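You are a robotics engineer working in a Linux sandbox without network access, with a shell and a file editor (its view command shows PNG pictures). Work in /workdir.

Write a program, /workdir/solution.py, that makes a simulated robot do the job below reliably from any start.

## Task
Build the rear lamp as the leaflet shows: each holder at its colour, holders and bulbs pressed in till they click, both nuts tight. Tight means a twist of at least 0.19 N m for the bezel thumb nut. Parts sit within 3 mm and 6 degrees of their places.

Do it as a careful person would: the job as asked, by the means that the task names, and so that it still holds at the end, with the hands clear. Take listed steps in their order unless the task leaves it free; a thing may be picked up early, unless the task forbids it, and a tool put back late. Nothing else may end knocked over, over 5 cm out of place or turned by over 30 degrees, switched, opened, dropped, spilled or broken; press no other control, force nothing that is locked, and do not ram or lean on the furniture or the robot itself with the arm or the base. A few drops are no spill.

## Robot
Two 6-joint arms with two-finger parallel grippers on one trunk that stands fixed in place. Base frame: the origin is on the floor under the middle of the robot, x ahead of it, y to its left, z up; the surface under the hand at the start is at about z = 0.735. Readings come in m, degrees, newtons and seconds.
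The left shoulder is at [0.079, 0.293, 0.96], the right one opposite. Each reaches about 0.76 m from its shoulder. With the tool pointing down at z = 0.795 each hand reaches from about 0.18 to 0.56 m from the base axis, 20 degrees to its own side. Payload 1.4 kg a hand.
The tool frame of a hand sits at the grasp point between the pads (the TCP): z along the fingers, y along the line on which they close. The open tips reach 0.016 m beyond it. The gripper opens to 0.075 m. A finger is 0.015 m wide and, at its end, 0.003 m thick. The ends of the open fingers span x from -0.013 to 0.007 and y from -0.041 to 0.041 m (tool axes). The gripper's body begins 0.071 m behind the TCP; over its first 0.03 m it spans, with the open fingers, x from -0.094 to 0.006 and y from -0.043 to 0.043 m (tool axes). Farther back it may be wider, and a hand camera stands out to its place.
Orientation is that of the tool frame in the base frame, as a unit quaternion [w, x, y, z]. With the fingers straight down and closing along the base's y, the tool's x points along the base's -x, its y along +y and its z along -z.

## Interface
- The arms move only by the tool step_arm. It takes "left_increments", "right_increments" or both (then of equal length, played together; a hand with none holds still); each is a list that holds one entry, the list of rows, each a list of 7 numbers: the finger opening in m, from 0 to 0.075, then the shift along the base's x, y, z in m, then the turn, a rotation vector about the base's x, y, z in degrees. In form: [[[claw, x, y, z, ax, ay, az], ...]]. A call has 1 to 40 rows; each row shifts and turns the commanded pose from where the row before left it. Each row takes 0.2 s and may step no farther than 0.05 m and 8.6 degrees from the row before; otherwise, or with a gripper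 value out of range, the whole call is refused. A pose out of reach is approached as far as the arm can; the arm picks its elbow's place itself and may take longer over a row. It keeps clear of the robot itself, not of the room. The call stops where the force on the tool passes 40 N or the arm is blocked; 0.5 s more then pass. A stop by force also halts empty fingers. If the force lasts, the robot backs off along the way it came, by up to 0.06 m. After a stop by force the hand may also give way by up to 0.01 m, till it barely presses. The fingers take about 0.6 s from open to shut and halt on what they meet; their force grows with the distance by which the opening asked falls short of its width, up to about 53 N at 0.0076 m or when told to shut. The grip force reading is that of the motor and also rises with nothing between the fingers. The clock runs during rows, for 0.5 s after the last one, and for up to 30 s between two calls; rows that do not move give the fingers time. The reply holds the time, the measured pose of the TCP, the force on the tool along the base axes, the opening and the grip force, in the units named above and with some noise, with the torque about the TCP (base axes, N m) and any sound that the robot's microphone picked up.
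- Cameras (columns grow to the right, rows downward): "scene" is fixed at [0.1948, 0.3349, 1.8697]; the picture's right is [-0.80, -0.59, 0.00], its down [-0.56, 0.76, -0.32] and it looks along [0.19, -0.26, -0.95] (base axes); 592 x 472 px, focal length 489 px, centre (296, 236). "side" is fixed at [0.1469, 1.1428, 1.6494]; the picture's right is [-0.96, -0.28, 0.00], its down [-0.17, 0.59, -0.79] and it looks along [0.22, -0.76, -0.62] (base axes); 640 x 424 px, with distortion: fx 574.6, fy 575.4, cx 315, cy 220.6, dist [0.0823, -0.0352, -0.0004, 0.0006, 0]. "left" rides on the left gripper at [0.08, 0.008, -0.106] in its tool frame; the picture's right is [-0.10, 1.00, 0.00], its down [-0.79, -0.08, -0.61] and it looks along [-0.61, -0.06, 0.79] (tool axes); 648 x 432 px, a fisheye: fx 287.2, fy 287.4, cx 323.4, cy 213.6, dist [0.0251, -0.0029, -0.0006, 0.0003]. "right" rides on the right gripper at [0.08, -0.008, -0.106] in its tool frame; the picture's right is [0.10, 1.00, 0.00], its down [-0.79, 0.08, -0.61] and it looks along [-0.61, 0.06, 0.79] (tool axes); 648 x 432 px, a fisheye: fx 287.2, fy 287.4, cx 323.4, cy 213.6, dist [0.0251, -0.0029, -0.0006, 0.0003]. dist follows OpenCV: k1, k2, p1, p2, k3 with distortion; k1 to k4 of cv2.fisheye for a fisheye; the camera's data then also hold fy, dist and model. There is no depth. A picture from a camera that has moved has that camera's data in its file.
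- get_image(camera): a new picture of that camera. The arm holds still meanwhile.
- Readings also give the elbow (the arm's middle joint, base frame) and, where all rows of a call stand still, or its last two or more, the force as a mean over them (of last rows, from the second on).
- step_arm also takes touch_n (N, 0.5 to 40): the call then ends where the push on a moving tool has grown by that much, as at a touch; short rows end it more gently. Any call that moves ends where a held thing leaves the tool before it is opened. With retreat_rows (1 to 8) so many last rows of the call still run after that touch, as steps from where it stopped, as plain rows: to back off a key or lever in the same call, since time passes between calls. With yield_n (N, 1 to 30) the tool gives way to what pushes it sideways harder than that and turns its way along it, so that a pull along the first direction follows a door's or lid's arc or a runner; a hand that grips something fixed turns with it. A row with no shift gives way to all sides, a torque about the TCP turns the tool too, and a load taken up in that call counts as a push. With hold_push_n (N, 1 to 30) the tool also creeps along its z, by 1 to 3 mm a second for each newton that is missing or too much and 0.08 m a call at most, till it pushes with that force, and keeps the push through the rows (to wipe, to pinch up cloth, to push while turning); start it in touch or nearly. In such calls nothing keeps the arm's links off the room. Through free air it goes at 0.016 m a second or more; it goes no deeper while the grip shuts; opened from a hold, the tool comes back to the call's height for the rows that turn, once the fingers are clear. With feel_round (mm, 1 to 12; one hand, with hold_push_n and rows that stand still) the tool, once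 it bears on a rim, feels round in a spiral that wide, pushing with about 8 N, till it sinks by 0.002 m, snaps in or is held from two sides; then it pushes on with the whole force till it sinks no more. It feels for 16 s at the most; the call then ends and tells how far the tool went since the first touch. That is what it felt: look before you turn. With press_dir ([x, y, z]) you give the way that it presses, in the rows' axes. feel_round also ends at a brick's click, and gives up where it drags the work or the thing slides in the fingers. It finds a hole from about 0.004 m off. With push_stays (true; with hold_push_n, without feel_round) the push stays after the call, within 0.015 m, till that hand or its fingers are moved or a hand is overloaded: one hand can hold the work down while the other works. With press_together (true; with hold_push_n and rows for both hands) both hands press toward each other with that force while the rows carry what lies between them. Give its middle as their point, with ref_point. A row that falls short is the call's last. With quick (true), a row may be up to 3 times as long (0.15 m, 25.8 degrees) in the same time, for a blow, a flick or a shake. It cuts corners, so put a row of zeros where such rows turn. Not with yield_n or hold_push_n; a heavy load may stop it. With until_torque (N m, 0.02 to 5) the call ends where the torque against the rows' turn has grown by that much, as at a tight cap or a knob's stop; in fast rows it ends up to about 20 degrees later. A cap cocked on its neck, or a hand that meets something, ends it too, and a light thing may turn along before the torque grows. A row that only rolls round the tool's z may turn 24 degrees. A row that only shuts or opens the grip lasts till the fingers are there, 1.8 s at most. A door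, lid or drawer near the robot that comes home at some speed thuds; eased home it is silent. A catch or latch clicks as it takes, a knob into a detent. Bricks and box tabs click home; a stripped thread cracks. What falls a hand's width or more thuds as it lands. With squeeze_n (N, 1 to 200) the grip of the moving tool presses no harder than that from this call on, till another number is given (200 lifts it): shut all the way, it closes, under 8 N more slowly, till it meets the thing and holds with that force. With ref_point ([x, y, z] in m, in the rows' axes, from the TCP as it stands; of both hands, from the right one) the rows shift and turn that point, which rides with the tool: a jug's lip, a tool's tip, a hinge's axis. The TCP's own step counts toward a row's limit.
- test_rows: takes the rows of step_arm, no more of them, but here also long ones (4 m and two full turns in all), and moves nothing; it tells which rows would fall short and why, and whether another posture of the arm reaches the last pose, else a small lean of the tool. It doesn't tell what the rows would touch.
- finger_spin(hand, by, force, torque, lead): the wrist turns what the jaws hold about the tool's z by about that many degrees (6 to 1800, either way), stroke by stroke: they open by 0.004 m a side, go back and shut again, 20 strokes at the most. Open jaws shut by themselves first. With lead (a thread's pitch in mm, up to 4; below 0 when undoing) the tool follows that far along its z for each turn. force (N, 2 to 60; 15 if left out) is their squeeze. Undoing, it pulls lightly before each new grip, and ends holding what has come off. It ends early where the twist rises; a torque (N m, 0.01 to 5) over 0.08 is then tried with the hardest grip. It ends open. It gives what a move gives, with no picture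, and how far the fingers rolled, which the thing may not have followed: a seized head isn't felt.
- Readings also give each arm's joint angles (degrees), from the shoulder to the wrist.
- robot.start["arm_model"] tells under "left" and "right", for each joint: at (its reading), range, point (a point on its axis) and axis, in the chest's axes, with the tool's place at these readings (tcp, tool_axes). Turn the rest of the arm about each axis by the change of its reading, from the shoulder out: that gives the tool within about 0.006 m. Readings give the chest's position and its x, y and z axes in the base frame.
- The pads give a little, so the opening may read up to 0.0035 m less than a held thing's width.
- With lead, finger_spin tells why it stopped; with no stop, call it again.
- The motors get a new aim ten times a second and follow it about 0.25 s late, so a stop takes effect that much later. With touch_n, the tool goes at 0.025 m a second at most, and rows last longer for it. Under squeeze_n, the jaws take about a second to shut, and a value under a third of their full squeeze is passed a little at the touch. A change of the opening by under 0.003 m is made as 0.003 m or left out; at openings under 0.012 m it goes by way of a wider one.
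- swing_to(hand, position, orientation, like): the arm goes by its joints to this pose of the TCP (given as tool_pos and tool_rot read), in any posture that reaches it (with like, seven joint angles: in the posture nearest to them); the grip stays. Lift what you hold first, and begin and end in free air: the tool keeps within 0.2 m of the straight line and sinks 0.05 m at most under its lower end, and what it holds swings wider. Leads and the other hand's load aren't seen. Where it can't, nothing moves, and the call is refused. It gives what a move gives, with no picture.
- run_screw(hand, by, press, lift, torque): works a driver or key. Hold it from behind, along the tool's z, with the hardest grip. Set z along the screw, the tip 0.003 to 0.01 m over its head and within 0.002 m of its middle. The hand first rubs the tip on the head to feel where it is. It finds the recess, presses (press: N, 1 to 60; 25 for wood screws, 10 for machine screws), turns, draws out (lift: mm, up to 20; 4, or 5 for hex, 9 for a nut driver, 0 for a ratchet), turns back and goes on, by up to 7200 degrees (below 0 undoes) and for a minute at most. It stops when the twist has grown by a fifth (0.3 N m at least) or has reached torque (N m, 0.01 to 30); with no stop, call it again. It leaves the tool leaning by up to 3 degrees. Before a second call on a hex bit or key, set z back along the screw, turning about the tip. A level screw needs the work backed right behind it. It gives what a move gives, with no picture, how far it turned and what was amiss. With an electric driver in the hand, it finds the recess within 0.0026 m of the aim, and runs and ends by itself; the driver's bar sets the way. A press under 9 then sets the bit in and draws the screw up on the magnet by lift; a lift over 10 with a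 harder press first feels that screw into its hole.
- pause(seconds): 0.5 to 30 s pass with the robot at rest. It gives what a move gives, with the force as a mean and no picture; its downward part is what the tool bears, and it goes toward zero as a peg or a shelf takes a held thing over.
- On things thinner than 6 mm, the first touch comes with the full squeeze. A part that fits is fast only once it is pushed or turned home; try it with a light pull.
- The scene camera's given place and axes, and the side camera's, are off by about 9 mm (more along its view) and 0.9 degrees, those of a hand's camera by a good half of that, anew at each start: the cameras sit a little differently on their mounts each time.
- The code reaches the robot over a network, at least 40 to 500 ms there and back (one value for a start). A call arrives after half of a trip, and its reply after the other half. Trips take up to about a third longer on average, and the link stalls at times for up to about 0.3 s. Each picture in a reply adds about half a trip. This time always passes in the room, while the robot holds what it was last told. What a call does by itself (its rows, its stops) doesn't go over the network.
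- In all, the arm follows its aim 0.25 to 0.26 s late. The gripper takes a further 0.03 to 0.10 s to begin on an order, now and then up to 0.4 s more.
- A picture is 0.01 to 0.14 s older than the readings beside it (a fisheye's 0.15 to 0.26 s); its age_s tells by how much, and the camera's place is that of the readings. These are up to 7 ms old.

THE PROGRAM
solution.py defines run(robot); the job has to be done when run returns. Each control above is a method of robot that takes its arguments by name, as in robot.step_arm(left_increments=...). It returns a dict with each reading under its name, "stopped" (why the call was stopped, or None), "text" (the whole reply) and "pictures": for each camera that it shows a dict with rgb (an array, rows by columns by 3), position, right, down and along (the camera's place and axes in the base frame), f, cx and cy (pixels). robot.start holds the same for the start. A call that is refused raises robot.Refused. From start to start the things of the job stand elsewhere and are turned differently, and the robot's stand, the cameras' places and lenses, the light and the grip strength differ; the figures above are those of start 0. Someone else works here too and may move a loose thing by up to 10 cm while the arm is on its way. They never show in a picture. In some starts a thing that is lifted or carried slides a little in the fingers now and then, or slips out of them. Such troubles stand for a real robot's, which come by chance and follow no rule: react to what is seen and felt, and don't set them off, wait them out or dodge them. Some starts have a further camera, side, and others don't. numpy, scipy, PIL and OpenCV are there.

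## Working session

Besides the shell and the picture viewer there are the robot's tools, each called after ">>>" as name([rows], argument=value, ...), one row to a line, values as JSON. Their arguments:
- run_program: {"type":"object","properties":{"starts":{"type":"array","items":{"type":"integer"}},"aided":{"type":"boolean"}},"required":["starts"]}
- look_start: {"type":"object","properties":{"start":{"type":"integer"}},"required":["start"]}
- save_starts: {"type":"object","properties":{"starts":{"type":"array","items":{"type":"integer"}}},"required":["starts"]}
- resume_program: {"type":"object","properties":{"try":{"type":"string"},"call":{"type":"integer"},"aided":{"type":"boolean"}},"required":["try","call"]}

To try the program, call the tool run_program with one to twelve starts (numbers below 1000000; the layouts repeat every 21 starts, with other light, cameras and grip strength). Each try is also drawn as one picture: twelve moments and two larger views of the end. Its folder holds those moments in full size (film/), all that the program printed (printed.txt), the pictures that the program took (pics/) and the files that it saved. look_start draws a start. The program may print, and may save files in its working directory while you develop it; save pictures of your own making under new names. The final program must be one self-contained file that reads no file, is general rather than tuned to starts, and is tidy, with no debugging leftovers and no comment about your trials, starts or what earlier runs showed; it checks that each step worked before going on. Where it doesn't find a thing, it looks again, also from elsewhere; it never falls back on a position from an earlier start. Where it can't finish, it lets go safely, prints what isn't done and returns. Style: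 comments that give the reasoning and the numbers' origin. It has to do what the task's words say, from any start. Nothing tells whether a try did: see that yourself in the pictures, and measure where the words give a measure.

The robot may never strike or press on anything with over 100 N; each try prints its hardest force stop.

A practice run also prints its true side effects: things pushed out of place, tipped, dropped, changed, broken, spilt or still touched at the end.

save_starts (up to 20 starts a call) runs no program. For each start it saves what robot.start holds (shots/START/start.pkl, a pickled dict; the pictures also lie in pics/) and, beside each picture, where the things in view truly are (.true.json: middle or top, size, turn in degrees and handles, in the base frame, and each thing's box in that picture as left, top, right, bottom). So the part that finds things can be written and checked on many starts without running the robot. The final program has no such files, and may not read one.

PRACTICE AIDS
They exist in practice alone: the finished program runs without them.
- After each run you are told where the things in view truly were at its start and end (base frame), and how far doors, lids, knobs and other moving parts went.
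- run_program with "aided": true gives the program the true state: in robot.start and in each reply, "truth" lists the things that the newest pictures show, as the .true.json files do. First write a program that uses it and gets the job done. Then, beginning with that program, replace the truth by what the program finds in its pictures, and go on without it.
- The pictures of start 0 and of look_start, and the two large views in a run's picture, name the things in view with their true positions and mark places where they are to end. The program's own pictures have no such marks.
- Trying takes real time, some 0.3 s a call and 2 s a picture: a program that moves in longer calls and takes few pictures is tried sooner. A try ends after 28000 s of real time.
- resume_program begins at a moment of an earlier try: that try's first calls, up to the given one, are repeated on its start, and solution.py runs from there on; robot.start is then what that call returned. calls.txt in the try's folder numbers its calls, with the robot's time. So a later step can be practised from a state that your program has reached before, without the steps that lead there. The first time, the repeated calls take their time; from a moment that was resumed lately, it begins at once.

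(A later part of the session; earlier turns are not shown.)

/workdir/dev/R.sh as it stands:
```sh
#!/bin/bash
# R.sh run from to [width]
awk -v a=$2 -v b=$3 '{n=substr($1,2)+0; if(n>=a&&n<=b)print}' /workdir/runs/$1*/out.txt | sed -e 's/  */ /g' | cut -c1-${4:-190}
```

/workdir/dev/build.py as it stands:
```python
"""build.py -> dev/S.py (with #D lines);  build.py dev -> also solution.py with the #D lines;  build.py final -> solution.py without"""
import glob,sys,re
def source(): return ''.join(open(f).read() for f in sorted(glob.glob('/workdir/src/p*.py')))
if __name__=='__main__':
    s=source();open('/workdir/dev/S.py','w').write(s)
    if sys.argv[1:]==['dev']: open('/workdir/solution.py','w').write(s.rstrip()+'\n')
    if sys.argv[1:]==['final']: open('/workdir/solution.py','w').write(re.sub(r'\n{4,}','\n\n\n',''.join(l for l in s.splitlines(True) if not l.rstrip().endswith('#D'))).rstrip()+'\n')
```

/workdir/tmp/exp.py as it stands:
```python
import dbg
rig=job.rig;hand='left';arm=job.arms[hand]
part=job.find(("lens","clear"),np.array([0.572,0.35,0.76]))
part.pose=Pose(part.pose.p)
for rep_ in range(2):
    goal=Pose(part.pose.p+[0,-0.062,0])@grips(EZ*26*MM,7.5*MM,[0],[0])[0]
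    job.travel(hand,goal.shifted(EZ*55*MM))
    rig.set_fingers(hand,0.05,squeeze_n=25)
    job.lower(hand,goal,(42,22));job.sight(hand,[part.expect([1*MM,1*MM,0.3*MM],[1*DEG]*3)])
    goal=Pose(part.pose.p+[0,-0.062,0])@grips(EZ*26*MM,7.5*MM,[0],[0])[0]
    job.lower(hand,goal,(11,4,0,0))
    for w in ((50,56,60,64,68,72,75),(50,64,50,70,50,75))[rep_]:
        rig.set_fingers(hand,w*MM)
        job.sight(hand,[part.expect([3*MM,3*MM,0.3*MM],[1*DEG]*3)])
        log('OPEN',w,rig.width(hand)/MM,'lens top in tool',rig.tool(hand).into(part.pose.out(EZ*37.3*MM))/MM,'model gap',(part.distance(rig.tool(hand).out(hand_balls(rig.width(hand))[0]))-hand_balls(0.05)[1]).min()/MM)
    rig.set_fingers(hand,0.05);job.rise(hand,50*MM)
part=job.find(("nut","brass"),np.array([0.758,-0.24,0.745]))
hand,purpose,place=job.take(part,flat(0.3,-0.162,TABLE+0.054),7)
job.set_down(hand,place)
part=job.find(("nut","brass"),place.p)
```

```bash
cd /workdir && dev/R.sh 036_start250 1785 2030 150 | grep -vE "sight q|lowered" | awk '/tighten/{printf "%s ",$3;next}{print}' | cut -c1-200 | tail -75
```

```text
[1794] found brass nut [ 601.64 -485.13 743.43] tilt 179.83 merit 0.88 [-0.8 -0.79 0.02]
[1794] grip brass nut right cost 20.90 tilt 30.16 width 24.00 opening 35.00
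[1803] hover 0 [-0.1 0.15 -0.19]
[1808] shut 23.80 of 24.00 27.60 [ 1.13 0.06 1.18 -0.14 0.18 0.12]
[1810] in hand 0.57 [ 0.35 -0.03 0.17 -0.43 -0.2 -0.22] 
[1810] purpose lay
[1812] in hand 0.78 [ 0.14 0. -0. 0.24 1.39 0.14] 
[1825] found brass nut [ 332.51 -434.45 746.85] tilt 90.09 merit 0.83 [-8.64 1.99 -1.69]
[1825] grip brass nut right cost 6.93 tilt 25.09 width 24.00 opening 35.00
[1832] hover 1 [-0.63 0.13 0.27]
[1836] shut 23.50 of 24.00 27.60 [ 1.92 -0.71 -0.92 -0.11 -0.08 -0.07]
[1838] in hand 0.63 [ 0.22 -0.02 0.26 -0.06 -1.24 0.13] 
[1838] purpose stand
[1840] in hand 0.80 [ 0.56 0.15 0.4 -0.05 1.37 0.11] 
[1853] found brass nut [ 342.38 -432.15 743.27] tilt 0.06 merit 0.90 [-0.02 3.82 -2.56]
[1853] grip brass nut right cost 0.00 tilt 0.06 width 24.00 opening 35.00
[1863] hover 0 [-0.86 0.69 -1.51]
[1867] shut 23.70 of 24.00 27.00 [-0.56 0.24 -1.47 0.02 0.22 -0.11]
[1869] SLID? 0.81 0.81 [-1.39 0.04 1.04 -0.15 -1.09 0. ]
[1869] in hand 0.81 [-0.44 0.06 -0.16 -0.36 -0.92 -0. ] 
[1869] purpose home
[1872] SLID? 0.62 0.68 [-1.14 0.2 1.25 -0.18 1.05 -0.01]
[1872] in hand 0.62 [-0.54 0.02 -0.19 0.19 -1.37 0. ] 
[1874] SLID? 0.61 0.66 [-1.24 0.04 1.44 -0.22 1.16 -0. ]
[1874] in hand 0.61 [-0.31 0.08 -0.37 0.27 -0.94 0. ] 
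[1876] hover 1 [0.14 0.48 1.49]
[1877] push 75.00 0 -> [-0.37 -0.29 0.31 0.15 -0.1 0.05] [ 0.18 -0.07 0.13] 
[1878] push 70.00 2.50 -> [ 0.77 0.1 -5.07 0.01 -0.02 0.04] [-0.22 -0.15 0.15] 
[1879] push 63.00 2.50 -> [ 0.45 -1.01 -3.26 -0.09 -0.05 0.04] [-0.48 -0.08 2.88] 
[1880] push 58.50 2.50 -> [ 0.57 -0.41 1.04 -0.07 -0.16 0.05] [-0.31 -0.08 4.77] 
[1881] push 59.54 0 -> [-0.1 -0.2 0.1 0. -0. 0. ] [0.07 0.58 3.44] 
[1884] regrip 23.20 [-0.17 -0.42 0.13 0.13 -0.32 0.81] 0.06
[1885] twist [-0.26 1.35 -0.22 -0.02 0.22 1.03] [0.2, -0.35, 0.03] [-1.3 -0.6 2. ] 3973.20
[1888] regrip 23.20 [-0.24 0.38 -0.89 0.03 -0.08 0.64] 0.08
[1889] twist [ 0.32 0.82 -1.4 0.11 0. 1.29] [0.25, -0.28, 0.01] [-0.6 -2.2 2.2] 3989.20
[1892] regrip 23.20 [-0.45 -0.71 -0.17 0.12 -0.16 0.64] 0.05
[1893] twist [-0.45 0.43 -0.61 0.08 0.15 1.29] [0.13, -0.34, 0.09] [-0.9 -1.5 3. ] 4005.10
[1896] regrip 23.20 [-0.02 -0.59 0.26 -0.3 0.04 0.63] 0.00
[1897] twist [-0.6 1.33 -0.11 0.11 0.01 1.04] [0.21, -0.08, 0.05] [ 0.7 -1.6 3.4] 4020.80
[1900] regrip 23.20 [-0.55 0.19 0.1 0.03 -0.08 0.64] 0.06
[1901] twist [-0.49 0.75 -0.5 0.02 0.07 0.62] [0.24, -0.12, 0.05] [-0.1 -2.1 2.7] 4036.60
[1904] regrip 23.20 [ 0.25 -0.6 0.75 0.28 -0.14 0.65] 0.06
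[1905] twist [-0.09 0.85 0.77 -0.14 0.03 1.19] [0.12, -0.35, 0.03] [-1.5 -2.1 3. ] 4052.80
[1908] regrip 23.40 [-0.65 -0. -0.31 -0.13 -0.1 0.8 ] 0.06
[1909] twist [-0.43 0.97 -0.63 -0.21 0.34 1.02] [0.12, -0.09, 0.05] [-0.7 -1.3 2.7] 4068.40
[1912] regrip 23.20 [-0.26 0.69 0.36 -0.3 -0.11 0.63] 0.06
[1913] twist [ 0.01 0.46 -0.46 -0.45 -0.04 1.28] [0.21, -0.46, 0.06] [-0.5 -1.8 1.9] 4084.40
[1916] regrip 23.20 [-0.15 0.19 -0.1 -0.05 -0.17 0.64] 0.05
[1917] twist [-0.4 1.26 -0.62 -0.14 0.04 0.62] [0.04, 0.09, 0.1] [ 0.1 -2.6 2.8] 4100.20
[1920] regrip 23.20 [ 0.05 0.28 0.4 -0.05 -0.17 0.32] 0.08
[1921] twist [ 0.21 0.87 0.03 -0.55 0.02 1.28] [0.25, -0.25, 0.09] [-0.4 -2.5 3.7] 4115.90
[1924] regrip 23.20 [-0.6 0.67 -0.38 0.05 -0.4 1.22] 0.09
[1925] twist [-0. 0.76 -0.67 -0.61 -0.08 1.44] [0.04, 0.08, 0.15] [ 1.4 -0.8 3.3] 4133.40
[1928] regrip 23.40 [ 0.25 -0.18 -0.73 -0.29 -0.13 1.53] 0.19
[1928] twist [ 0.25 -0.18 -0.73 -0.24 0.4 166.53] [0.05, 0.21, 0.19] [0.8 1.5 2.7] 4143.60
0.12 0.13 0.16 0.14 0.12 0.17 0.16 0.14 0.15 0.14 [1939] push 56.60 0 -> [-0.36 0.36 -0.13 -0.14 0.18 0.15] [-1.74 -0.13 0.09] 
[1942] regrip 23.20 [ 0.12 1.02 -0.04 -0.3 -0.13 1.78] 0.20
[1942] twist [ 0.12 1.02 -0.04 -0.24 0.41 166.78] [0.12, -0.13, 0.2] [-2.3 -1.4 1.3] 4166.80
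0.10 0.16 0.10 0.12 0.13 0.15 0.16 0.13 0.18 0.19 [1953] push 57.01 0 -> [-0.02 0.04 0.01 0.09 0.07 0. ] [-1.56 0.15 3.07] 
[1956] regrip 23.70 [ 0.22 -0.66 0.6 -0.12 -0.28 1.95] 0.25
[1956] twist [ 0.22 -0.66 0.6 -0.43 0.12 166.95] [0.01, 0.06, 0.25] [-0.3 -0.5 2.9] 4189.90
0.18 0.12 0.25 0.14 0.19 0.18 0.21 0.19 0.21 0.20 [1967] push 57.57 0 -> [-0.13 0.08 0.08 -0.07 0.09 0.16] [-1.33 0.01 1.63] 
[1970] regrip 23.20 [-0.5 0.32 -0.09 0.04 -0.25 1.95] 0.22
[1970] twist [ -0.5 0.32 -0.09 -0.36 -0.1 166.95] [-0.02, 0.02, 0.22] [ 0.7 0.5 -0.9] 4213.80
0.16 0.18 0.21 0.19 0.24 0.19 0.22 0.21 0.25 0.24 [1981] push 56.89 0 -> [-0.05 -0.04 -0.03 -0.14 0.18 0.06] [-1.87 0.42 1.27] 
[1984] regrip 23.20 [-0.27 0.56 0.07 -0.15 0.04 2.26] 0.27
[1984] twist [ -0.27 0.56 0.07 0.03 0.22 167.26] [-0.06, 0.02, 0.27] [-0.8 0.9 0.6] 4237.20
0.16 0.24 0.24 0.30 0.29 0.24 0.29 0.27 0.28 0.28 [1995] push 57.00 0 -> [-0.2 0.07 -0.03 -0.12 0.33 0.15] [-2.78 -0.22 0.84] 
[1998] regrip 23.20 [-0.18 -0.32 -0.6 -0.06 -0.05 3.09] 0.45
[1998] twist [ -0.18 -0.32 -0.6 -0.08 0.08 168.09] [-0.02, 0.01, 0.45] [-2.1 -0.8 1.4] 4260.60
0.32 0.30 0.32 0.32 0.31 0.30 0.32 0.33 0.49 0.53 [2009] push 56.35 0 -> [-0.14 0.05 0.16 -0.2 0.42 0.31] [-2.51 -0.14 0.4 ] 
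[2012] regrip 23.70 [ 0.32 0.33 0.34 -0.41 0.23 3.81] 0.54
[2012] twist [ 0.32 0.33 0.34 0.26 0.64 168.81] [0.05, -0.06, 0.54] [1. 0. 1.5] 4284.20
0.43 0.41 0.32 0.25 0.16 0.18 0.26 0.41 [2021] push 57.01 0 -> [-0.12 -0. 0.18 -0.06 0.4 -0.01] [-2.5 -0.5 0.24] 
[2024] SEAT ('nut', 'brass') 162 1 [ 0.12 -0.2 0.71 0.21 0.09 0.01] 0.79
```

```bash
cd /workdir && F="head pan|sight q|lowered|hover|push|SEAT|plate"; dev/R.sh 036_start247 1100 1300 150 | grep -vE "$F" | head -50; echo; dev/R.sh 036_start248 360 450 150 | grep -vE "$F"| head -30; echo; dev/R.sh 036_start231 1276 1335 150 | grep -vE "$F"; echo; dev/R.sh 036_start246 1264 1385 150 | grep -vE "$F"; echo;  dev/R.sh 036_start250 615 700 150 | grep -vE "head pan|sight q|push|SEAT|plate" | head -20
```

```text
[1106] view slid [5. 0. 0.] 0.67 0.28
[1106] view slid [8. 2. 0.] 0.48 0.19
[1106] found clear bulb [ 555.39 -486.89 754.55] tilt 81.04 merit 0.69 [3.61 1.19 0.23]
[1106] grip clear bulb right cost 8.60 tilt 18.96 width 24.00 opening 35.00
[1106] grip clear bulb right cost 8.60 tilt 18.96 width 24.00 opening 35.00
[1119] shut 24.50 of 24.00 26.10 [ 0.21 0.15 0.31 -0.08 0.02 -0.11]
[1121] SLID? 0.21 0.34 [-2.65 -0.18 -0.87 0.13 -0.53 0.76]
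[1121] in hand 0.21 [-0.25 0.05 0.3 -0.03 -0.77 -0.2 ] 
[1121] purpose lay
[1123] SLID? 0.12 0.16 [-3. 0.14 1.22 0.11 -0.12 0.68]
[1123] in hand 0.12 [-0.12 0.01 -0.31 -0.12 -0.38 -0.69] 
[1123] TROUBLE the thing has slipped in the fingers
[1123] at check_load:2270 < set_down:2287 < put_in:2432 < work:2699
[1168] view slid [-4. -1. 0.] 0.65 0.31
[1168] view slid [-5. 1. 0.] 0.70 0.33
[1168] view slid [-3. -3. 0.] 0.67 0.30
[1168] found clear bulb [ 368.32 -299.75 745.66] tilt 81.03 merit 0.73 [-0.54 -0.42 -0.7 ]
[1168] checkpoint 11 ('bulb', 'clear') t=2110.1 real=3094 cpu=222 rss=365
[1176] found clear bulb [ 368.46 -300.51 745.45] tilt 81.06 merit 0.70 [ 0.15 -0.76 -0.21]
[1176] grip clear bulb right cost 3.61 tilt 26.06 width 24.00 opening 35.00
[1188] shut 24.50 of 24.00 26.20 [-0.58 -0.18 -1.99 -0.15 0.29 -0. ]
[1190] SLID? 0.21 0.35 [ 0.84 0.06 2.56 0.09 0.16 -0.13]
[1190] in hand 0.21 [ 0.23 -0.03 -0.02 -0.45 -0.39 0.62] 
[1190] purpose loose
[1193] SLID? 0.16 0.47 [ 2.07 -0.17 0.2 0.36 1.18 -0.52]
[1193] in hand 0.16 [ 0.15 -0.18 0.04 -0.03 -0.29 0.04] 
[1193] TROUBLE the thing has slipped in the fingers
[1193] at check_load:2270 < take_aim:2449 < line_up:2460 < insert:2535 < assemble:2466 < put_in:2431 < work:2699
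[1238] checkpoint 11 ('bulb', 'clear') t=2244.0 real=3228 cpu=230 rss=365
[1246] found clear bulb [ 370.78 -284.69 745.71] tilt 81.02 merit 0.71 [ 0.27 16.27 -14.54]
[1246] grip clear bulb right cost 5.75 tilt 21.02 width 24.00 opening 35.00
[1256] shut 24.00 of 24.00 26.90 [-0.63 0.6 -1.49 0.21 0.4 0.56]
[1258] in hand 0.42 [ 0.09 -0.07 0.2 0.12 0.28 0.21] 
[1258] purpose loose
[1261] in hand 0.56 [ 0.11 -0.25 0.37 0.17 0.55 0.29] 
[1263] in hand 0.62 [-0.1 0.11 0.05 -0.01 0.02 -0.01] 
[1270] in hand 0.58 [ 0. 0.13 -0.17 -0.14 0.07 -0.24] 
[1276] in hand 0.57 [-0.26 0. -0.25 0.06 -0.59 0.11] 
[1294] shut 24.30 of 24.00 26.80 [ 0.09 -0.42 -1.13 0.18 -0.02 -0.26]

[364] found white holder [ 484.35 -255.14 759.84] tilt 0.13 merit 0.98 [ 0.19 -0.42 0. ]
[364] grip white holder right cost 0.00 tilt 0.13 width 22.80 opening 33.80
[375] shut 21.40 of 22.80 58.80 [ 0.3 -0.42 -1.27 -0.22 0.03 0.12]
[377] in hand 0.19 [-0.34 -0.02 0.05 -0.22 -0.87 -0. ] 
[377] TROUBLE the thing has slipped in the fingers
[377] at check_load:2270 < pick_up:2262 < take:2406 < put_in:2429 < work:2699
[422] found brass nut [ 590.69 -314.05 752.18] tilt 0.13 merit 0.81 [ 0.19 -0.12 -0.19]
[422] found amber bulb [ 575.3 -244.46 754.47] tilt 80.99 merit 0.94 [ 0.26 0.36 -0.13]
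[422] found clear bulb [ 535.35 -176.71 766.43] tilt 0.03 merit 0.79 [ -2.57 152.5 -0.21]
[422] found clear bulb [ 537.34 -330.55 769.43] tilt 1.60 merit 0.71 [-0.58 -1.34 2.79]
[422] checkpoint 3 ('holder', 'white') t=734.5 real=1075 cpu=140 rss=359
[430] found white holder [ 367.81 -300.08 749.85] tilt 0.08 merit 0.98 [-0.68 -0.49 -0.9 ]
[430] grip white holder right cost 0.00 tilt 0.08 width 22.80 opening 33.80
[441] shut 21.40 of 22.80 58.80 [-0.18 -0.17 0.42 0.02 -0.1 -0.07]
[443] in hand 0.76 [ 0.45 0.11 -0.22 -0.09 0.25 0. ] 
[443] purpose home
[446] in hand 0.82 [ 0.24 -0.03 -0.27 0.02 -0.61 -0. ] 
[448] in hand 0.81 [ 0.26 0.06 -0.23 -0.25 -0.44 -0. ] 

[1276] checkpoint 17 ('nut', 'brass') t=2472.6 real=3674 cpu=219 rss=369
[1284] found brass nut [ 654.88 -279.96 743.51] tilt 0.10 merit 0.53 [-0.51 -0.86 0.4 ]
[1284] grip brass nut right cost 3.39 tilt 30.02 width 24.00 opening 35.00
[1287] TROUBLE the thing is no longer where it was
[1287] at reach_for:2234 < pick_up:2257 < take:2406 < put_in:2429 < work:2699
[1320] found brass nut [ 610.73 -246.92 743.08] tilt 0.15 merit 0.96 [-44.5 32.85 -0.47]
[1320] checkpoint 17 ('nut', 'brass') t=2561.5 real=3758 cpu=225 rss=369
[1328] found brass nut [ 610.62 -247.37 743.24] tilt 0.12 merit 0.96 [-0.11 -0.45 0.16]
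[1328] grip brass nut right cost 2.90 tilt 20.11 width 24.00 opening 35.00

[1264] checkpoint 17 ('nut', 'brass') t=2250.4 real=3456 cpu=213 rss=360
[1272] found brass nut [ 537.48 -390.71 752.05] tilt 0.06 merit 0.82 [-0.33 -0.34 -0.01]
[1272] grip brass nut right cost 2.50 tilt 0.06 width 24.00 opening 35.00
[1286] shut 23.50 of 24.00 27.50 [-0.82 -0.49 -2.5 -0.19 -0.03 0.1 ]
[1288] SLID? 0.69 0.68 [-0.79 0.09 1.02 -0.1 0.51 -0. ]
[1288] in hand 0.69 [ 0.01 0.01 -0.11 -0.05 0.51 -0. ] 
[1288] purpose stand
[1290] in hand 0.78 [ 0.04 -0.03 -0.11 0.17 0.52 -0. ] 
[1303] found brass nut [399.42 -0.51 743.11] tilt 0.01 merit 0.80 [-0.45 -0.25 -0.03]
[1303] grip brass nut left cost 0.00 tilt 0.01 width 24.00 opening 35.00
[1314] shut 23.50 of 24.00 27.40 [-0.49 0.7 -2.61 -0.04 0.1 -0.04]
[1316] in hand 0.81 [-0.3 0.03 -0.23 -0.25 -0.76 -0. ] 
[1316] purpose home
[1317] >> step_arm stopped in row 4 (left hand): the held thing left the tool; the commanded pose is now the measured one
[1317] TROUBLE a move was stopped (stopped in row 4 (left hand): the held thing left the tool; the commanded pose is now the measured one)
[1317] at run:1488 < go:1508 < travel:1959 < line_up:2457 < insert:2535 < assemble:2466 < put_in:2431 < work:2699
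[1360] found brass nut [448.36 3.74 743.36] tilt 0.10 merit 0.94 [ 63.48 -34.67 1.39]
[1360] checkpoint 17 ('nut', 'brass') t=2432.7 real=3632 cpu=225 rss=360
[1368] found brass nut [447.94 3.01 743.2 ] tilt 0.06 merit 0.88 [-0.42 -0.72 -0.16]
[1368] grip brass nut left cost 0.00 tilt 0.06 width 24.00 opening 35.00
[1381] shut 24.00 of 24.00 26.20 [ 0.06 0.13 -1.98 -0.13 -0.03 -0.1 ]
[1383] in hand 0.52 [ 0.44 -0. 0.3 -0.29 1.02 0. ] 
[1383] purpose home

[616] checkpoint 8 ('bulb', 'amber') t=1236.6 real=1736 cpu=148 rss=371
[624] found amber bulb [ 515.37 -351.45 754.46] tilt 80.94 merit 0.81 [-0.18 -0.25 0.04]
[624] grip amber bulb right cost 8.03 tilt 4.06 width 24.00 opening 35.00
[624] grip amber bulb right cost 5.08 tilt 22.93 width 24.00 opening 35.00
[626] lowered 42 [ 2.33 -0.98 1.51 -0.09 -0.11 0.19] lag [-0.52 2.01 -3.8 -0.17 0.08 -0.23]
[628] lowered 22 [ 1.8 0.5 0.44 -0.26 -0.22 0.23] lag [-2.55 1.54 -4.24 0.1 0.35 -0.47]
[632] hover 0.50 [-0.15 -0.05 0.2 ]
[634] lowered 0 [ 0.21 0.37 3.72 0.1 -0.13 -0.04] lag [-3.02 -0.28 -7.86 -0.22 0.95 0.08]
[635] lowered 0 [0.18 0.17 3.49 0.09 0.1 0.12] lag [ -3.34 -0.44 -11.36 -0.31 0.88 -0.04]
[635] TROUBLE the hand has met something on its way down
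[635] at reach_for:2240 < pick_up:2257 < take:2406 < put_in:2429 < work:2699
[676] found amber bulb [ 515.55 -350.94 754.76] tilt 80.89 merit 0.90 [-0.13 0.47 -0.41]
[676] found clear bulb [ 517.49 -284.15 754.52] tilt 81.08 merit 0.83 [ 0.8 1.15 -0.04]
[676] found clear bulb [ 482.65 -434.82 766.82] tilt 0.01 merit 0.73 [ -34.04 -149.53 12.26]
[676] checkpoint 8 ('bulb', 'amber') t=1364.0 real=1863 cpu=165 rss=371
[684] found amber bulb [ 514.96 -351.4 754.59] tilt 80.97 merit 0.83 [-0.6 -0.46 -0.17]
[684] grip amber bulb right cost 10.47 tilt 18.60 width 24.00 opening 31.00
[684] grip amber bulb right cost 5.48 tilt 22.96 width 24.00 opening 35.00
[686] lowered 42 [-1.35 -0.66 -1.22 -0.02 0.48 -0.22] lag [ 0.83 0.33 0.24 -0.57 -0.4 -0.07]
[688] lowered 22 [ 0.38 -0.12 0.97 -0.16 -0.29 -0.31] lag [ 0.43 0.43 -0.72 -0.41 -0.09 0.23]
```

```bash
cd /workdir && rm -f tmp/exp.py tmp/resume && python3 dev/build.py dev && df -h . | tail -1 && du -sh runs && cd dev && timeout 500 python3 y1.py 1 4 7 20 2>&1 | cut -c1-600
```

```text
/dev/vda        252G   15G   67G  19% /
13G	runs
1 23s holder:rlay8 rstand5 rhome0 | holder:rstand6 rhome0 | holder:rlay10w30 rstand6 rhome0 | cup:[32 clear red lens lstand3 ] lhome3 | bulb:rlay16w45 rloose5 | bezel:acrossinf web2 slack11 across0 slack42 | nut:rstand9 lhome0
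4 22s holder:rlay10 rstand5 rhome0 | holder:rlay8 rstand6 rhome0 | bulb:rloose5 | bulb:rlay13w15 rloose3 | lens:lhome3 | bezel:acrossinf web2 slack13 across0 slack42 | nut:rstand3 lhome0 | nut:rstand3 rhome0
7 17s holder:rstand5 rhome0 | holder:rstand6 rhome0 | holder:rstand5 rhome0 | bulb:rloose8 | bezel:across0 slack7 | nut:rstand3 lhome0 | nut:rstand3 rhome0
20 17s holder:rlay10 rstand5 rhome0 | bulb:rlay10 rloose3 | bezel:acrossinf web1 slack8 across0 slack45 | nut:rstand3 lhome0 | (('nut', 'brass') missing)
```

>>> run_program(starts=[232,233,234,235,236,237,238,239])

```text
start 232: the program ran to its end; ended at 2741 s after 1587 calls; force stops 0; side effects: none; picture: runs/039_start232/film.png
truly, at the start (base frame, m): rear lamp housing middle [0.481, 0.084, 0.771], turned -90.0 degrees; reflector cup middle [0.496, 0.544, 0.757], turned -180.0 degrees; amber lens middle [0.584, 0.468, 0.763], turned 180.0 degrees; reflector cup middle [0.479, 0.443, 0.757], turned 172.0 degrees; red lens middle [0.584, 0.316, 0.763], turned 180.0 degrees; reflector cup middle [0.732, 0.328, 0.748], turned 159.0 degrees; red lens middle [0.584, 0.544, 0.763], turned -180.0 degrees; reflector cup middle [0.461, 0.342, 0.757], turned 176.0 degrees; clear lens middle [0.584, 0.392, 0.763], turned -180.0 degrees; lamp bezel middle [0.637, 0.052, 0.761], turned -88.0 degrees; orange bulb holder middle [0.514, -0.109, 0.746], turned 93.0 degrees; amber flasher bulb middle [0.535, -0.262, 0.768], turned 0.0 degrees; red bulb holder middle [0.402, -0.297, 0.747], turned -23.0 degrees; clear signal bulb middle [0.535, -0.414, 0.768], turned 0.0 degrees; blue bulb holder middle [0.431, -0.547, 0.747], turned 49.0 degrees; clear signal bulb middle [0.535, -0.338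, 0.768], turned 0.0 degrees
truly, at the end (base frame, m): rear lamp housing middle [0.302, 0.003, 0.771], turned -89.0 degrees; reflector cup middle [0.303, -0.099, 0.768], turned -96.0 degrees; amber lens middle [0.301, 0.105, 0.794], turned -71.0 degrees; reflector cup middle [0.302, 0.038, 0.768], turned 69.0 degrees; red lens middle [0.302, 0.037, 0.794], turned -21.0 degrees; reflector cup middle [0.303, -0.031, 0.768], turned 98.0 degrees; red lens middle [0.302, -0.031, 0.794], turned 24.0 degrees; clear lens middle [0.303, -0.099, 0.794], turned 161.0 degrees; lamp bezel middle [0.301, 0.003, 0.786], turned -90.0 degrees; orange bulb holder middle [0.301, 0.105, 0.76], turned 5.0 degrees; amber flasher bulb middle [0.301, 0.105, 0.784], turned 139.0 degrees; red bulb holder middle [0.301, 0.037, 0.76], turned 15.0 degrees; clear signal bulb middle [0.303, -0.099, 0.784], turned -162.0 degrees; blue bulb holder middle [0.302, -0.031, 0.76], turned -60.0 degrees; clear signal bulb middle [0.302, -0.031, 0.784], turned -16.0 degrees; white bulb holder middle [0.303, -0.099, 0.76], turned 89.0 degrees
The lamp is built.

start 233: the program ran to its end; ended at 2517 s after 1424 calls; force stops 0; side effects: none; picture: runs/039_start233/film.png
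truly, at the start (base frame, m): rear lamp housing middle [0.424, -0.096, 0.771], turned -101.0 degrees; reflector cup middle [0.401, 0.401, 0.756], turned -6.0 degrees; amber lens middle [0.534, 0.299, 0.763], turned 180.0 degrees; reflector cup middle [0.446, 0.3, 0.757], turned 180.0 degrees; red lens middle [0.672, 0.236, 0.754], turned -133.0 degrees; reflector cup middle [0.524, 0.141, 0.757], turned 69.0 degrees; red lens middle [0.572, 0.416, 0.759], turned -110.0 degrees; reflector cup middle [0.445, 0.148, 0.757], turned 180.0 degrees; clear lens middle [0.511, 0.222, 0.763], turned 9.0 degrees; lamp bezel middle [0.565, -0.089, 0.761], turned -92.0 degrees; orange bulb holder middle [0.406, -0.339, 0.755], turned 42.0 degrees; amber flasher bulb middle [0.485, -0.412, 0.768], turned 0.0 degrees; red bulb holder middle [0.433, -0.488, 0.76], turned 0.0 degrees; clear signal bulb middle [0.522, -0.576, 0.754], turned -157.0 degrees; blue bulb holder middle [0.38, -0.512, 0.747], turned 101.0 degrees; clear signal bulb middle [0.511, -0.484, 0.754], turned 172.0 degrees
truly, at the end (base frame, m): rear lamp housing middle [0.303, -0.005, 0.771], turned -90.0 degrees; reflector cup middle [0.302, -0.107, 0.768], turned 60.0 degrees; amber lens middle [0.303, 0.097, 0.794], turned -68.0 degrees; red lens middle [0.303, 0.031, 0.794], turned 135.0 degrees; reflector cup middle [0.303, 0.03, 0.768], turned 11.0 degrees; red lens middle [0.303, -0.037, 0.794], turned 67.0 degrees; reflector cup middle [0.303, 0.098, 0.768], turned 66.0 degrees; clear lens middle [0.302, -0.106, 0.794], turned 180.0 degrees; lamp bezel middle [0.302, -0.005, 0.786], turned 90.0 degrees; orange bulb holder middle [0.304, 0.097, 0.76], turned -151.0 degrees; amber flasher bulb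 middle [0.304, 0.097, 0.784], turned 104.0 degrees; red bulb holder middle [0.303, 0.029, 0.76], turned -176.0 degrees; clear signal bulb middle [0.303, -0.107, 0.784], turned -149.0 degrees; blue bulb holder middle [0.303, -0.039, 0.76], turned 17.0 degrees; clear signal bulb middle [0.303, -0.039, 0.784], turned -132.0 degrees; white bulb holder middle [0.303, -0.107, 0.76], turned 79.0 degrees
The lamp is built.

start 234: the program ran to its end; ended at 3294 s after 1613 calls; force stops 0; side effects: none; picture: runs/039_start234/film.png
truly, at the start (base frame, m): rear lamp housing middle [0.5, 0.115, 0.771], turned -90.0 degrees; reflector cup middle [0.457, 0.642, 0.754], turned -144.0 degrees; amber lens middle [0.629, 0.518, 0.76], turned -79.0 degrees; reflector cup middle [0.469, 0.523, 0.757], turned -54.0 degrees; red lens middle [0.566, 0.364, 0.763], turned 179.0 degrees; reflector cup middle [0.479, 0.443, 0.757], turned 179.0 degrees; red lens middle [0.566, 0.606, 0.763], turned 70.0 degrees; reflector cup middle [0.462, 0.341, 0.757], turned 76.0 degrees; clear lens middle [0.567, 0.44, 0.763], turned 179.0 degrees; lamp bezel middle [0.633, 0.128, 0.761], turned -86.0 degrees; orange bulb holder middle [0.414, -0.176, 0.747], turned -167.0 degrees; amber flasher bulb middle [0.535, -0.212, 0.768], turned 0.0 degrees; red bulb holder middle [0.483, -0.288, 0.76], turned 0.0 degrees; clear signal bulb middle [0.583, -0.411, 0.749], turned 130.0 degrees; blue bulb holder middle [0.521, -0.442, 0.747], turned 120.0 degrees; clear signal bulb middle [0.535, -0.288, 0.768], turned 0.0 degrees
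truly, at the end (base frame, m): rear lamp housing middle [0.3, -0.004, 0.771], turned -91.0 degrees; reflector cup middle [0.298, -0.106, 0.768], turned -157.0 degrees; amber lens middle [0.301, 0.098, 0.794], turned -140.0 degrees; reflector cup middle [0.299, -0.038, 0.768], turned -169.0 degrees; red lens middle [0.3, 0.03, 0.794], turned -24.0 degrees; reflector cup middle [0.3, 0.03, 0.768], turned -164.0 degrees; red lens middle [0.299, -0.038, 0.794], turned -49.0 degrees; reflector cup middle [0.301, 0.097, 0.768], turned -172.0 degrees; clear lens middle [0.298, -0.106, 0.794], turned 126.0 degrees; lamp bezel middle [0.299, -0.004, 0.786], turned -91.0 degrees; orange bulb holder middle [0.301, 0.098, 0.76], turned 145.0 degrees; amber flasher bulb middle [0.301, 0.098, 0.784], turned 48.0 degrees; red bulb holder middle [0.3, 0.03, 0.76], turned 50.0 degrees; clear signal bulb middle [0.298, -0.106, 0.784], turned 97.0 degrees; blue bulb holder middle [0.299, -0.038, 0.76], turned 103.0 degrees; clear signal bulb middle [0.299, -0.038, 0.784], turned 32.0 degrees
The lamp is built.

start 235: the program ran to its end; ended at 3006 s after 1540 calls; force stops 0; side effects: none; picture: runs/039_start235/film.png
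truly, at the start (base frame, m): rear lamp housing middle [0.497, 0.083, 0.771], turned -92.0 degrees; reflector cup middle [0.439, 0.57, 0.754], turned -80.0 degrees; amber lens middle [0.584, 0.468, 0.763], turned 180.0 degrees; reflector cup middle [0.484, 0.467, 0.757], turned 0.0 degrees; red lens middle [0.599, 0.293, 0.763], turned 4.0 degrees; reflector cup middle [0.496, 0.392, 0.757], turned 180.0 degrees; red lens middle [0.613, 0.556, 0.763], turned 119.0 degrees; reflector cup middle [0.496, 0.316, 0.757], turned -180.0 degrees; clear lens middle [0.701, 0.382, 0.754], turned -50.0 degrees; lamp bezel middle [0.625, 0.056, 0.761], turned -87.0 degrees; orange bulb holder middle [0.486, -0.184, 0.76], turned -1.0 degrees; amber flasher bulb middle [0.537, -0.262, 0.768], turned -1.0 degrees; red bulb holder middle [0.433, -0.368, 0.747], turned -144.0 degrees; clear signal bulb middle [0.562, -0.41, 0.754], turned 179.0 degrees; blue bulb holder middle [0.381, -0.493, 0.747], turned -152.0 degrees; clear signal bulb middle [0.507, -0.359, 0.768], turned -32.0 degrees
truly, at the end (base frame, m): rear lamp housing middle [0.302, 0.0, 0.771], turned -90.0 degrees; reflector cup middle [0.302, -0.102, 0.768], turned -35.0 degrees; amber lens middle [0.3, 0.103, 0.794], turned 110.0 degrees; reflector cup middle [0.302, -0.033, 0.768], turned -108.0 degrees; red lens middle [0.301, 0.034, 0.794], turned -156.0 degrees; reflector cup middle [0.301, 0.034, 0.768], turned -81.0 degrees; red lens middle [0.302, -0.033, 0.794], turned -23.0 degrees; reflector cup middle [0.301, 0.103, 0.768], turned 72.0 degrees; clear lens middle [0.302, -0.102, 0.794], turned -119.0 degrees; lamp bezel middle [0.301, 0.0, 0.786], turned -90.0 degrees; orange bulb holder middle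 [0.301, 0.102, 0.76], turned -4.0 degrees; amber flasher bulb middle [0.301, 0.102, 0.784], turned -2.0 degrees; red bulb holder middle [0.301, 0.034, 0.76], turned -103.0 degrees; clear signal bulb middle [0.302, -0.102, 0.784], turned -119.0 degrees; blue bulb holder middle [0.302, -0.034, 0.76], turned -128.0 degrees; clear signal bulb middle [0.302, -0.034, 0.784], turned -128.0 degrees
The lamp is built.

start 236: the program ran to its end; ended at 3530 s after 1850 calls; force stops 0; side effects: none; picture: runs/039_start236/film.png
truly, at the start (base frame, m): rear lamp housing middle [0.461, 0.051, 0.771], turned -86.0 degrees; reflector cup middle [0.485, 0.561, 0.757], turned -127.0 degrees; amber lens middle [0.553, 0.472, 0.763], turned -89.0 degrees; reflector cup middle [0.405, 0.523, 0.757], turned 2.0 degrees; red lens middle [0.563, 0.288, 0.761], turned 7.0 degrees; reflector cup middle [0.658, 0.356, 0.748], turned 17.0 degrees; red lens middle [0.582, 0.577, 0.759], turned 179.0 degrees; reflector cup middle [0.536, 0.379, 0.757], turned 28.0 degrees; clear lens middle [0.433, 0.439, 0.763], turned 103.0 degrees; lamp bezel middle [0.572, 0.056, 0.761], turned -90.0 degrees; orange bulb holder middle [0.366, -0.249, 0.747], turned 33.0 degrees; amber flasher bulb middle [0.485, -0.262, 0.768], turned 0.0 degrees; red bulb holder middle [0.385, -0.389, 0.746], turned -173.0 degrees; clear signal bulb middle [0.485, -0.414, 0.768], turned 0.0 degrees; blue bulb holder middle [0.443, -0.477, 0.746], turned -114.0 degrees; clear signal bulb middle [0.485, -0.338, 0.768], turned 0.0 degrees
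truly, at the end (base frame, m): rear lamp housing middle [0.297, 0.0, 0.771], turned -90.0 degrees; reflector cup middle [0.297, -0.102, 0.768], turned -163.0 degrees; amber lens middle [0.296, 0.102, 0.794], turned 143.0 degrees; reflector cup middle [0.297, -0.034, 0.768], turned -112.0 degrees; red lens middle [0.297, -0.034, 0.794], turned 39.0 degrees; reflector cup middle [0.296, 0.034, 0.768], turned -148.0 degrees; red lens middle [0.297, 0.034, 0.794], turned 75.0 degrees; reflector cup middle [0.297, 0.102, 0.768], turned 179.0 degrees; clear lens middle [0.297, -0.102, 0.794], turned -113.0 degrees; lamp bezel middle [0.297, 0.0, 0.786], turned 90.0 degrees; orange bulb holder middle [0.297, 0.102, 0.76], turned 72.0 degrees; amber flasher bulb middle [0.297, 0.102, 0.784], turned 41.0 degrees; red bulb holder middle [0.297, 0.034, 0.76], turned -174.0 degrees; clear signal bulb middle [0.297, -0.102, 0.784], turned -179.0 degrees; blue bulb holder middle [0.297, -0.034, 0.76], turned 132.0 degrees; clear signal bulb middle [0.297, -0.034, 0.784], turned 20.0 degrees
The lamp is built.

start 237: the program ran to its end; ended at 4308 s after 2416 calls; force stops 0; side effects: none; picture: runs/039_start237/film.png
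truly, at the start (base frame, m): rear lamp housing middle [0.497, 0.084, 0.771], turned -91.0 degrees; reflector cup middle [0.496, 0.544, 0.757], turned 180.0 degrees; amber lens middle [0.584, 0.468, 0.763], turned 180.0 degrees; reflector cup middle [0.496, 0.468, 0.757], turned 180.0 degrees; red lens middle [0.718, 0.422, 0.754], turned -110.0 degrees; reflector cup middle [0.496, 0.392, 0.757], turned 180.0 degrees; red lens middle [0.584, 0.544, 0.763], turned -180.0 degrees; reflector cup middle [0.496, 0.316, 0.757], turned 180.0 degrees; clear lens middle [0.574, 0.331, 0.763], turned -13.0 degrees; lamp bezel middle [0.61, 0.075, 0.761], turned -88.0 degrees; orange bulb holder middle [0.483, -0.186, 0.76], turned 0.0 degrees; amber flasher bulb middle [0.535, -0.262, 0.768], turned 0.0 degrees; red bulb holder middle [0.483, -0.338, 0.76], turned 0.0 degrees; clear signal bulb middle [0.567, -0.401, 0.754], turned 34.0 degrees; blue bulb holder middle [0.436, -0.44, 0.746], turned 180.0 degrees; clear signal bulb middle [0.535, -0.338, 0.768], turned 0.0 degrees
truly, at the end (base frame, m): rear lamp housing middle [0.333, 0.0, 0.771], turned -82.0 degrees; reflector cup middle [0.356, -0.102, 0.768], turned -14.0 degrees; amber lens middle [0.319, 0.101, 0.794], turned -145.0 degrees; reflector cup middle [0.341, -0.035, 0.768], turned -167.0 degrees; red lens middle [0.327, 0.035, 0.794], turned 180.0 degrees; reflector cup middle [0.328, 0.034, 0.768], turned -61.0 degrees; red lens middle [0.446, -0.02, 0.754], turned -177.0 degrees; reflector cup middle [0.319, 0.101, 0.768], turned 14.0 degrees; clear lens middle [0.381, -0.098, 0.798], turned -73.0 degrees; lamp bezel middle [0.427, -0.009, 0.778], turned -117.0 degrees; orange bulb holder middle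 [0.319, 0.101, 0.76], turned -2.0 degrees; amber flasher bulb middle [0.319, 0.101, 0.784], turned 73.0 degrees; red bulb holder middle [0.328, 0.034, 0.76], turned 42.0 degrees; clear signal bulb middle [0.372, -0.106, 0.789], turned -169.0 degrees; blue bulb holder middle [0.341, -0.033, 0.768], turned -49.0 degrees; clear signal bulb middle [0.346, -0.032, 0.791], turned -34.0 degrees
Stopped, because the hand has met something on its way down. Not done: red lens, clear lens, grey bezel, brass nut, brass nut, last check

start 238: the program ran to its end; ended at 2878 s after 1595 calls; force stops 0; side effects: none; picture: runs/039_start238/film.png
truly, at the start (base frame, m): rear lamp housing middle [0.456, 0.132, 0.771], turned -92.0 degrees; reflector cup middle [0.392, 0.603, 0.755], turned 125.0 degrees; amber lens middle [0.534, 0.518, 0.763], turned -180.0 degrees; reflector cup middle [0.446, 0.518, 0.757], turned -180.0 degrees; red lens middle [0.534, 0.366, 0.763], turned -180.0 degrees; reflector cup middle [0.446, 0.442, 0.757], turned -180.0 degrees; red lens middle [0.566, 0.59, 0.763], turned -89.0 degrees; reflector cup middle [0.446, 0.366, 0.757], turned -180.0 degrees; clear lens middle [0.631, 0.345, 0.754], turned -9.0 degrees; lamp bezel middle [0.57, 0.115, 0.761], turned -90.0 degrees; orange bulb holder middle [0.365, -0.165, 0.747], turned 151.0 degrees; amber flasher bulb middle [0.485, -0.212, 0.768], turned 0.0 degrees; red bulb holder middle [0.393, -0.276, 0.749], turned -124.0 degrees; clear signal bulb middle [0.525, -0.353, 0.754], turned -40.0 degrees; blue bulb holder middle [0.402, -0.428, 0.746], turned -87.0 degrees; clear signal bulb middle [0.485, -0.288, 0.768], turned 0.0 degrees
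truly, at the end (base frame, m): rear lamp housing middle [0.274, 0.005, 0.771], turned -89.0 degrees; reflector cup middle [0.275, -0.097, 0.768], turned 52.0 degrees; amber lens middle [0.273, 0.106, 0.794], turned -27.0 degrees; reflector cup middle [0.275, -0.029, 0.768], turned 81.0 degrees; red lens middle [0.274, 0.039, 0.794], turned 65.0 degrees; reflector cup middle [0.273, 0.039, 0.768], turned 21.0 degrees; red lens middle [0.274, -0.03, 0.794], turned -150.0 degrees; reflector cup middle [0.273, 0.107, 0.768], turned -36.0 degrees; clear lens middle [0.275, -0.097, 0.794], turned -133.0 degrees; lamp bezel middle [0.274, 0.004, 0.786], turned 90.0 degrees; orange bulb holder middle [0.273, 0.107, 0.76], turned -86.0 degrees; amber flasher bulb middle [0.273, 0.107, 0.784], turned 92.0 degrees; red bulb holder middle [0.274, 0.039, 0.76], turned 144.0 degrees; clear signal bulb middle [0.276, -0.097, 0.784], turned -167.0 degrees; blue bulb holder middle [0.275, -0.029, 0.76], turned 167.0 degrees; clear signal bulb middle [0.274, 0.039, 0.784], turned 12.0 degrees
The lamp is built.

start 239: the program ran to its end; ended at 3078 s after 1645 calls; force stops 0; side effects: none; picture: runs/039_start239/film.png
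truly, at the start (base frame, m): rear lamp housing middle [0.445, -0.03, 0.771], turned 97.0 degrees; reflector cup middle [0.399, 0.488, 0.754], turned -85.0 degrees; amber lens middle [0.594, 0.344, 0.76], turned 11.0 degrees; reflector cup middle [0.431, 0.399, 0.757], turned 157.0 degrees; red lens middle [0.534, 0.216, 0.763], turned -180.0 degrees; reflector cup middle [0.614, 0.24, 0.748], turned -173.0 degrees; red lens middle [0.492, 0.496, 0.76], turned -4.0 degrees; reflector cup middle [0.446, 0.216, 0.757], turned -180.0 degrees; clear lens middle [0.433, 0.289, 0.763], turned 97.0 degrees; lamp bezel middle [0.596, -0.029, 0.761], turned -90.0 degrees; orange bulb holder middle [0.437, -0.293, 0.76], turned 4.0 degrees; amber flasher bulb middle [0.495, -0.365, 0.768], turned 4.0 degrees; red bulb holder middle [0.448, -0.444, 0.76], turned 4.0 degrees; clear signal bulb middle [0.542, -0.524, 0.754], turned 37.0 degrees; blue bulb holder middle [0.395, -0.534, 0.747], turned -129.0 degrees; clear signal bulb middle [0.542, -0.46, 0.754], turned -124.0 degrees
truly, at the end (base frame, m): rear lamp housing middle [0.296, -0.004, 0.771], turned 90.0 degrees; reflector cup middle [0.296, 0.098, 0.768], turned 58.0 degrees; amber lens middle [0.296, -0.106, 0.794], turned -139.0 degrees; reflector cup middle [0.296, 0.03, 0.768], turned 52.0 degrees; red lens middle [0.295, -0.038, 0.794], turned 113.0 degrees; reflector cup middle [0.295, -0.038, 0.768], turned 101.0 degrees; red lens middle [0.296, 0.03, 0.794], turned -52.0 degrees; reflector cup middle [0.296, -0.106, 0.768], turned -10.0 degrees; clear lens middle [0.296, 0.098, 0.794], turned -44.0 degrees; lamp bezel middle [0.297, -0.004, 0.786], turned 90.0 degrees; orange bulb holder middle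 [0.295, -0.106, 0.76], turned -23.0 degrees; amber flasher bulb middle [0.295, -0.106, 0.784], turned 46.0 degrees; red bulb holder middle [0.296, -0.038, 0.76], turned -113.0 degrees; clear signal bulb middle [0.297, 0.098, 0.784], turned -62.0 degrees; blue bulb holder middle [0.296, 0.03, 0.76], turned -162.0 degrees; clear signal bulb middle [0.296, 0.03, 0.784], turned -149.0 degrees
The lamp is built.
```

```bash
cd /workdir; for r in runs/039_*; do echo == $r; grep -E "TROUBLE|   at |FINISH|>>|AIM OFF|narrow way|clearing" $r/out.txt | sed -e 's/head pan, tilt: \[[^]]*\]//' | grep -vE ">> (step_arm|pause|swing_to) *( / )?(heard: (snap|click))?( / )?$" | grep -v "torque grew" | cut -c1-200 | head -50; done
```

```text
== runs/039_start232
[648] clearing away red lens
[691] AIM OFF left [ 0.19 -1.94  8.12 -0.61 -0.45 -0.39]
[1146] AIM OFF left [ 1.27  2.59  8.4  -0.14 -0.79  0.27]
[1587] FINISH [('check', 'last')] 2740.50 real=4777 cpu=224 rss=374
== runs/039_start233
[1424] FINISH [('check', 'last')] 2516.60 real=5360 cpu=200 rss=366
== runs/039_start234
[1613] FINISH [('check', 'last')] 3294.20 real=6922 cpu=222 rss=366
== runs/039_start235
[1540] FINISH [('check', 'last')] 3005.70 real=6191 cpu=215 rss=366
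== runs/039_start236
[251] narrow way 8.00
[267] narrow way 3.00
[588] TROUBLE the hand has met something on its way down
[588]    at reach_for:2248 < pick_up:2265 < take:2415 < put_in:2438 < work:2708
[1050] TROUBLE the hand has met something on its way down
[1050]    at reach_for:2248 < pick_up:2265 < take:2415 < put_in:2438 < work:2708
[1850] FINISH [('check', 'last')] 3529.90 real=6167 cpu=269 rss=463
== runs/039_start237
[1173]    >> step_arm stopped in row 11 (left hand): the held thing left the tool; the commanded pose is now the measured one
[1173] TROUBLE a move was stopped (stopped in row 11 (left hand): the held thing left the tool; the commanded pose is now the measured one)
[1173]    at run:1491 < go:1511 < travel:1967 < line_up:2466 < lay_bezel:2657 < put_on_bezel:2643 < work:2708
[1306] TROUBLE a bezel does not sit right
[1306]    at inspect_lamp:2400 < check_seat:2513 < lay_bezel:2670 < put_on_bezel:2643 < work:2708
[1320] TROUBLE a lens does not sit right
[1320]    at inspect_lamp:2400 < work:2700
[1384] TROUBLE the hand has met something on its way down
[1384]    at reach_for:2248 < pick_up:2265 < take:2415 < put_in:2438 < work:2708
[1398] TROUBLE a lens does not sit right
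[1398]    at inspect_lamp:2400 < work:2700
[1412] TROUBLE a lens does not sit right
[1412]    at inspect_lamp:2400 < work:2700
[1620] AIM OFF left [ 6.64  9.39 -5.6   1.77 -0.53  0.67]
[1758] TROUBLE no red lens is to be found
[1758]    at find:2092 < put_in:2435 < work:2708
[1932]    >> step_arm heard: pop
[1932] AIM OFF left [ 13.72 -34.16  -3.64  -7.12  -3.36  -3.14]
[1936]    >> step_arm heard: pop
[2060] TROUBLE no red lens is to be found
[2060]    at find:2092 < put_in:2435 < work:2708
[2414] TROUBLE the hand has met something on its way down
[2414]    at reach_for:2248 < pick_up:2265 < take:2415 < put_in:2438 < work:2708
[2416] FINISH [('lens', 'red'), ('lens', 'clear'), ('bezel', 'grey'), ('nut', 'brass'), ('nut', 'brass'), ('check', 'last')] 4307.70 real=4693 cpu=424 rss=469
== runs/039_start238
[432] TROUBLE the thing has slipped in the fingers
[432]    at check_load:2278 < pick_up:2270 < take:2415 < put_in:2438 < work:2708
[768] TROUBLE the thing has slipped in the fingers
[768]    at check_load:2278 < pick_up:2270 < take:2415 < put_in:2438 < work:2708
[1140] TROUBLE a lens does not sit right
[1140]    at inspect_lamp:2400 < work:2700
[1595] FINISH [('check', 'last')] 2877.80 real=4730 cpu=234 rss=359
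== runs/039_start239
[940] TROUBLE the clear bulb does not go in
[940]    at insert:2560 < assemble:2475 < put_in:2440 < work:2708
[1645] FINISH [('check', 'last')] 3078.30 real=5302 cpu=225 rss=357
```

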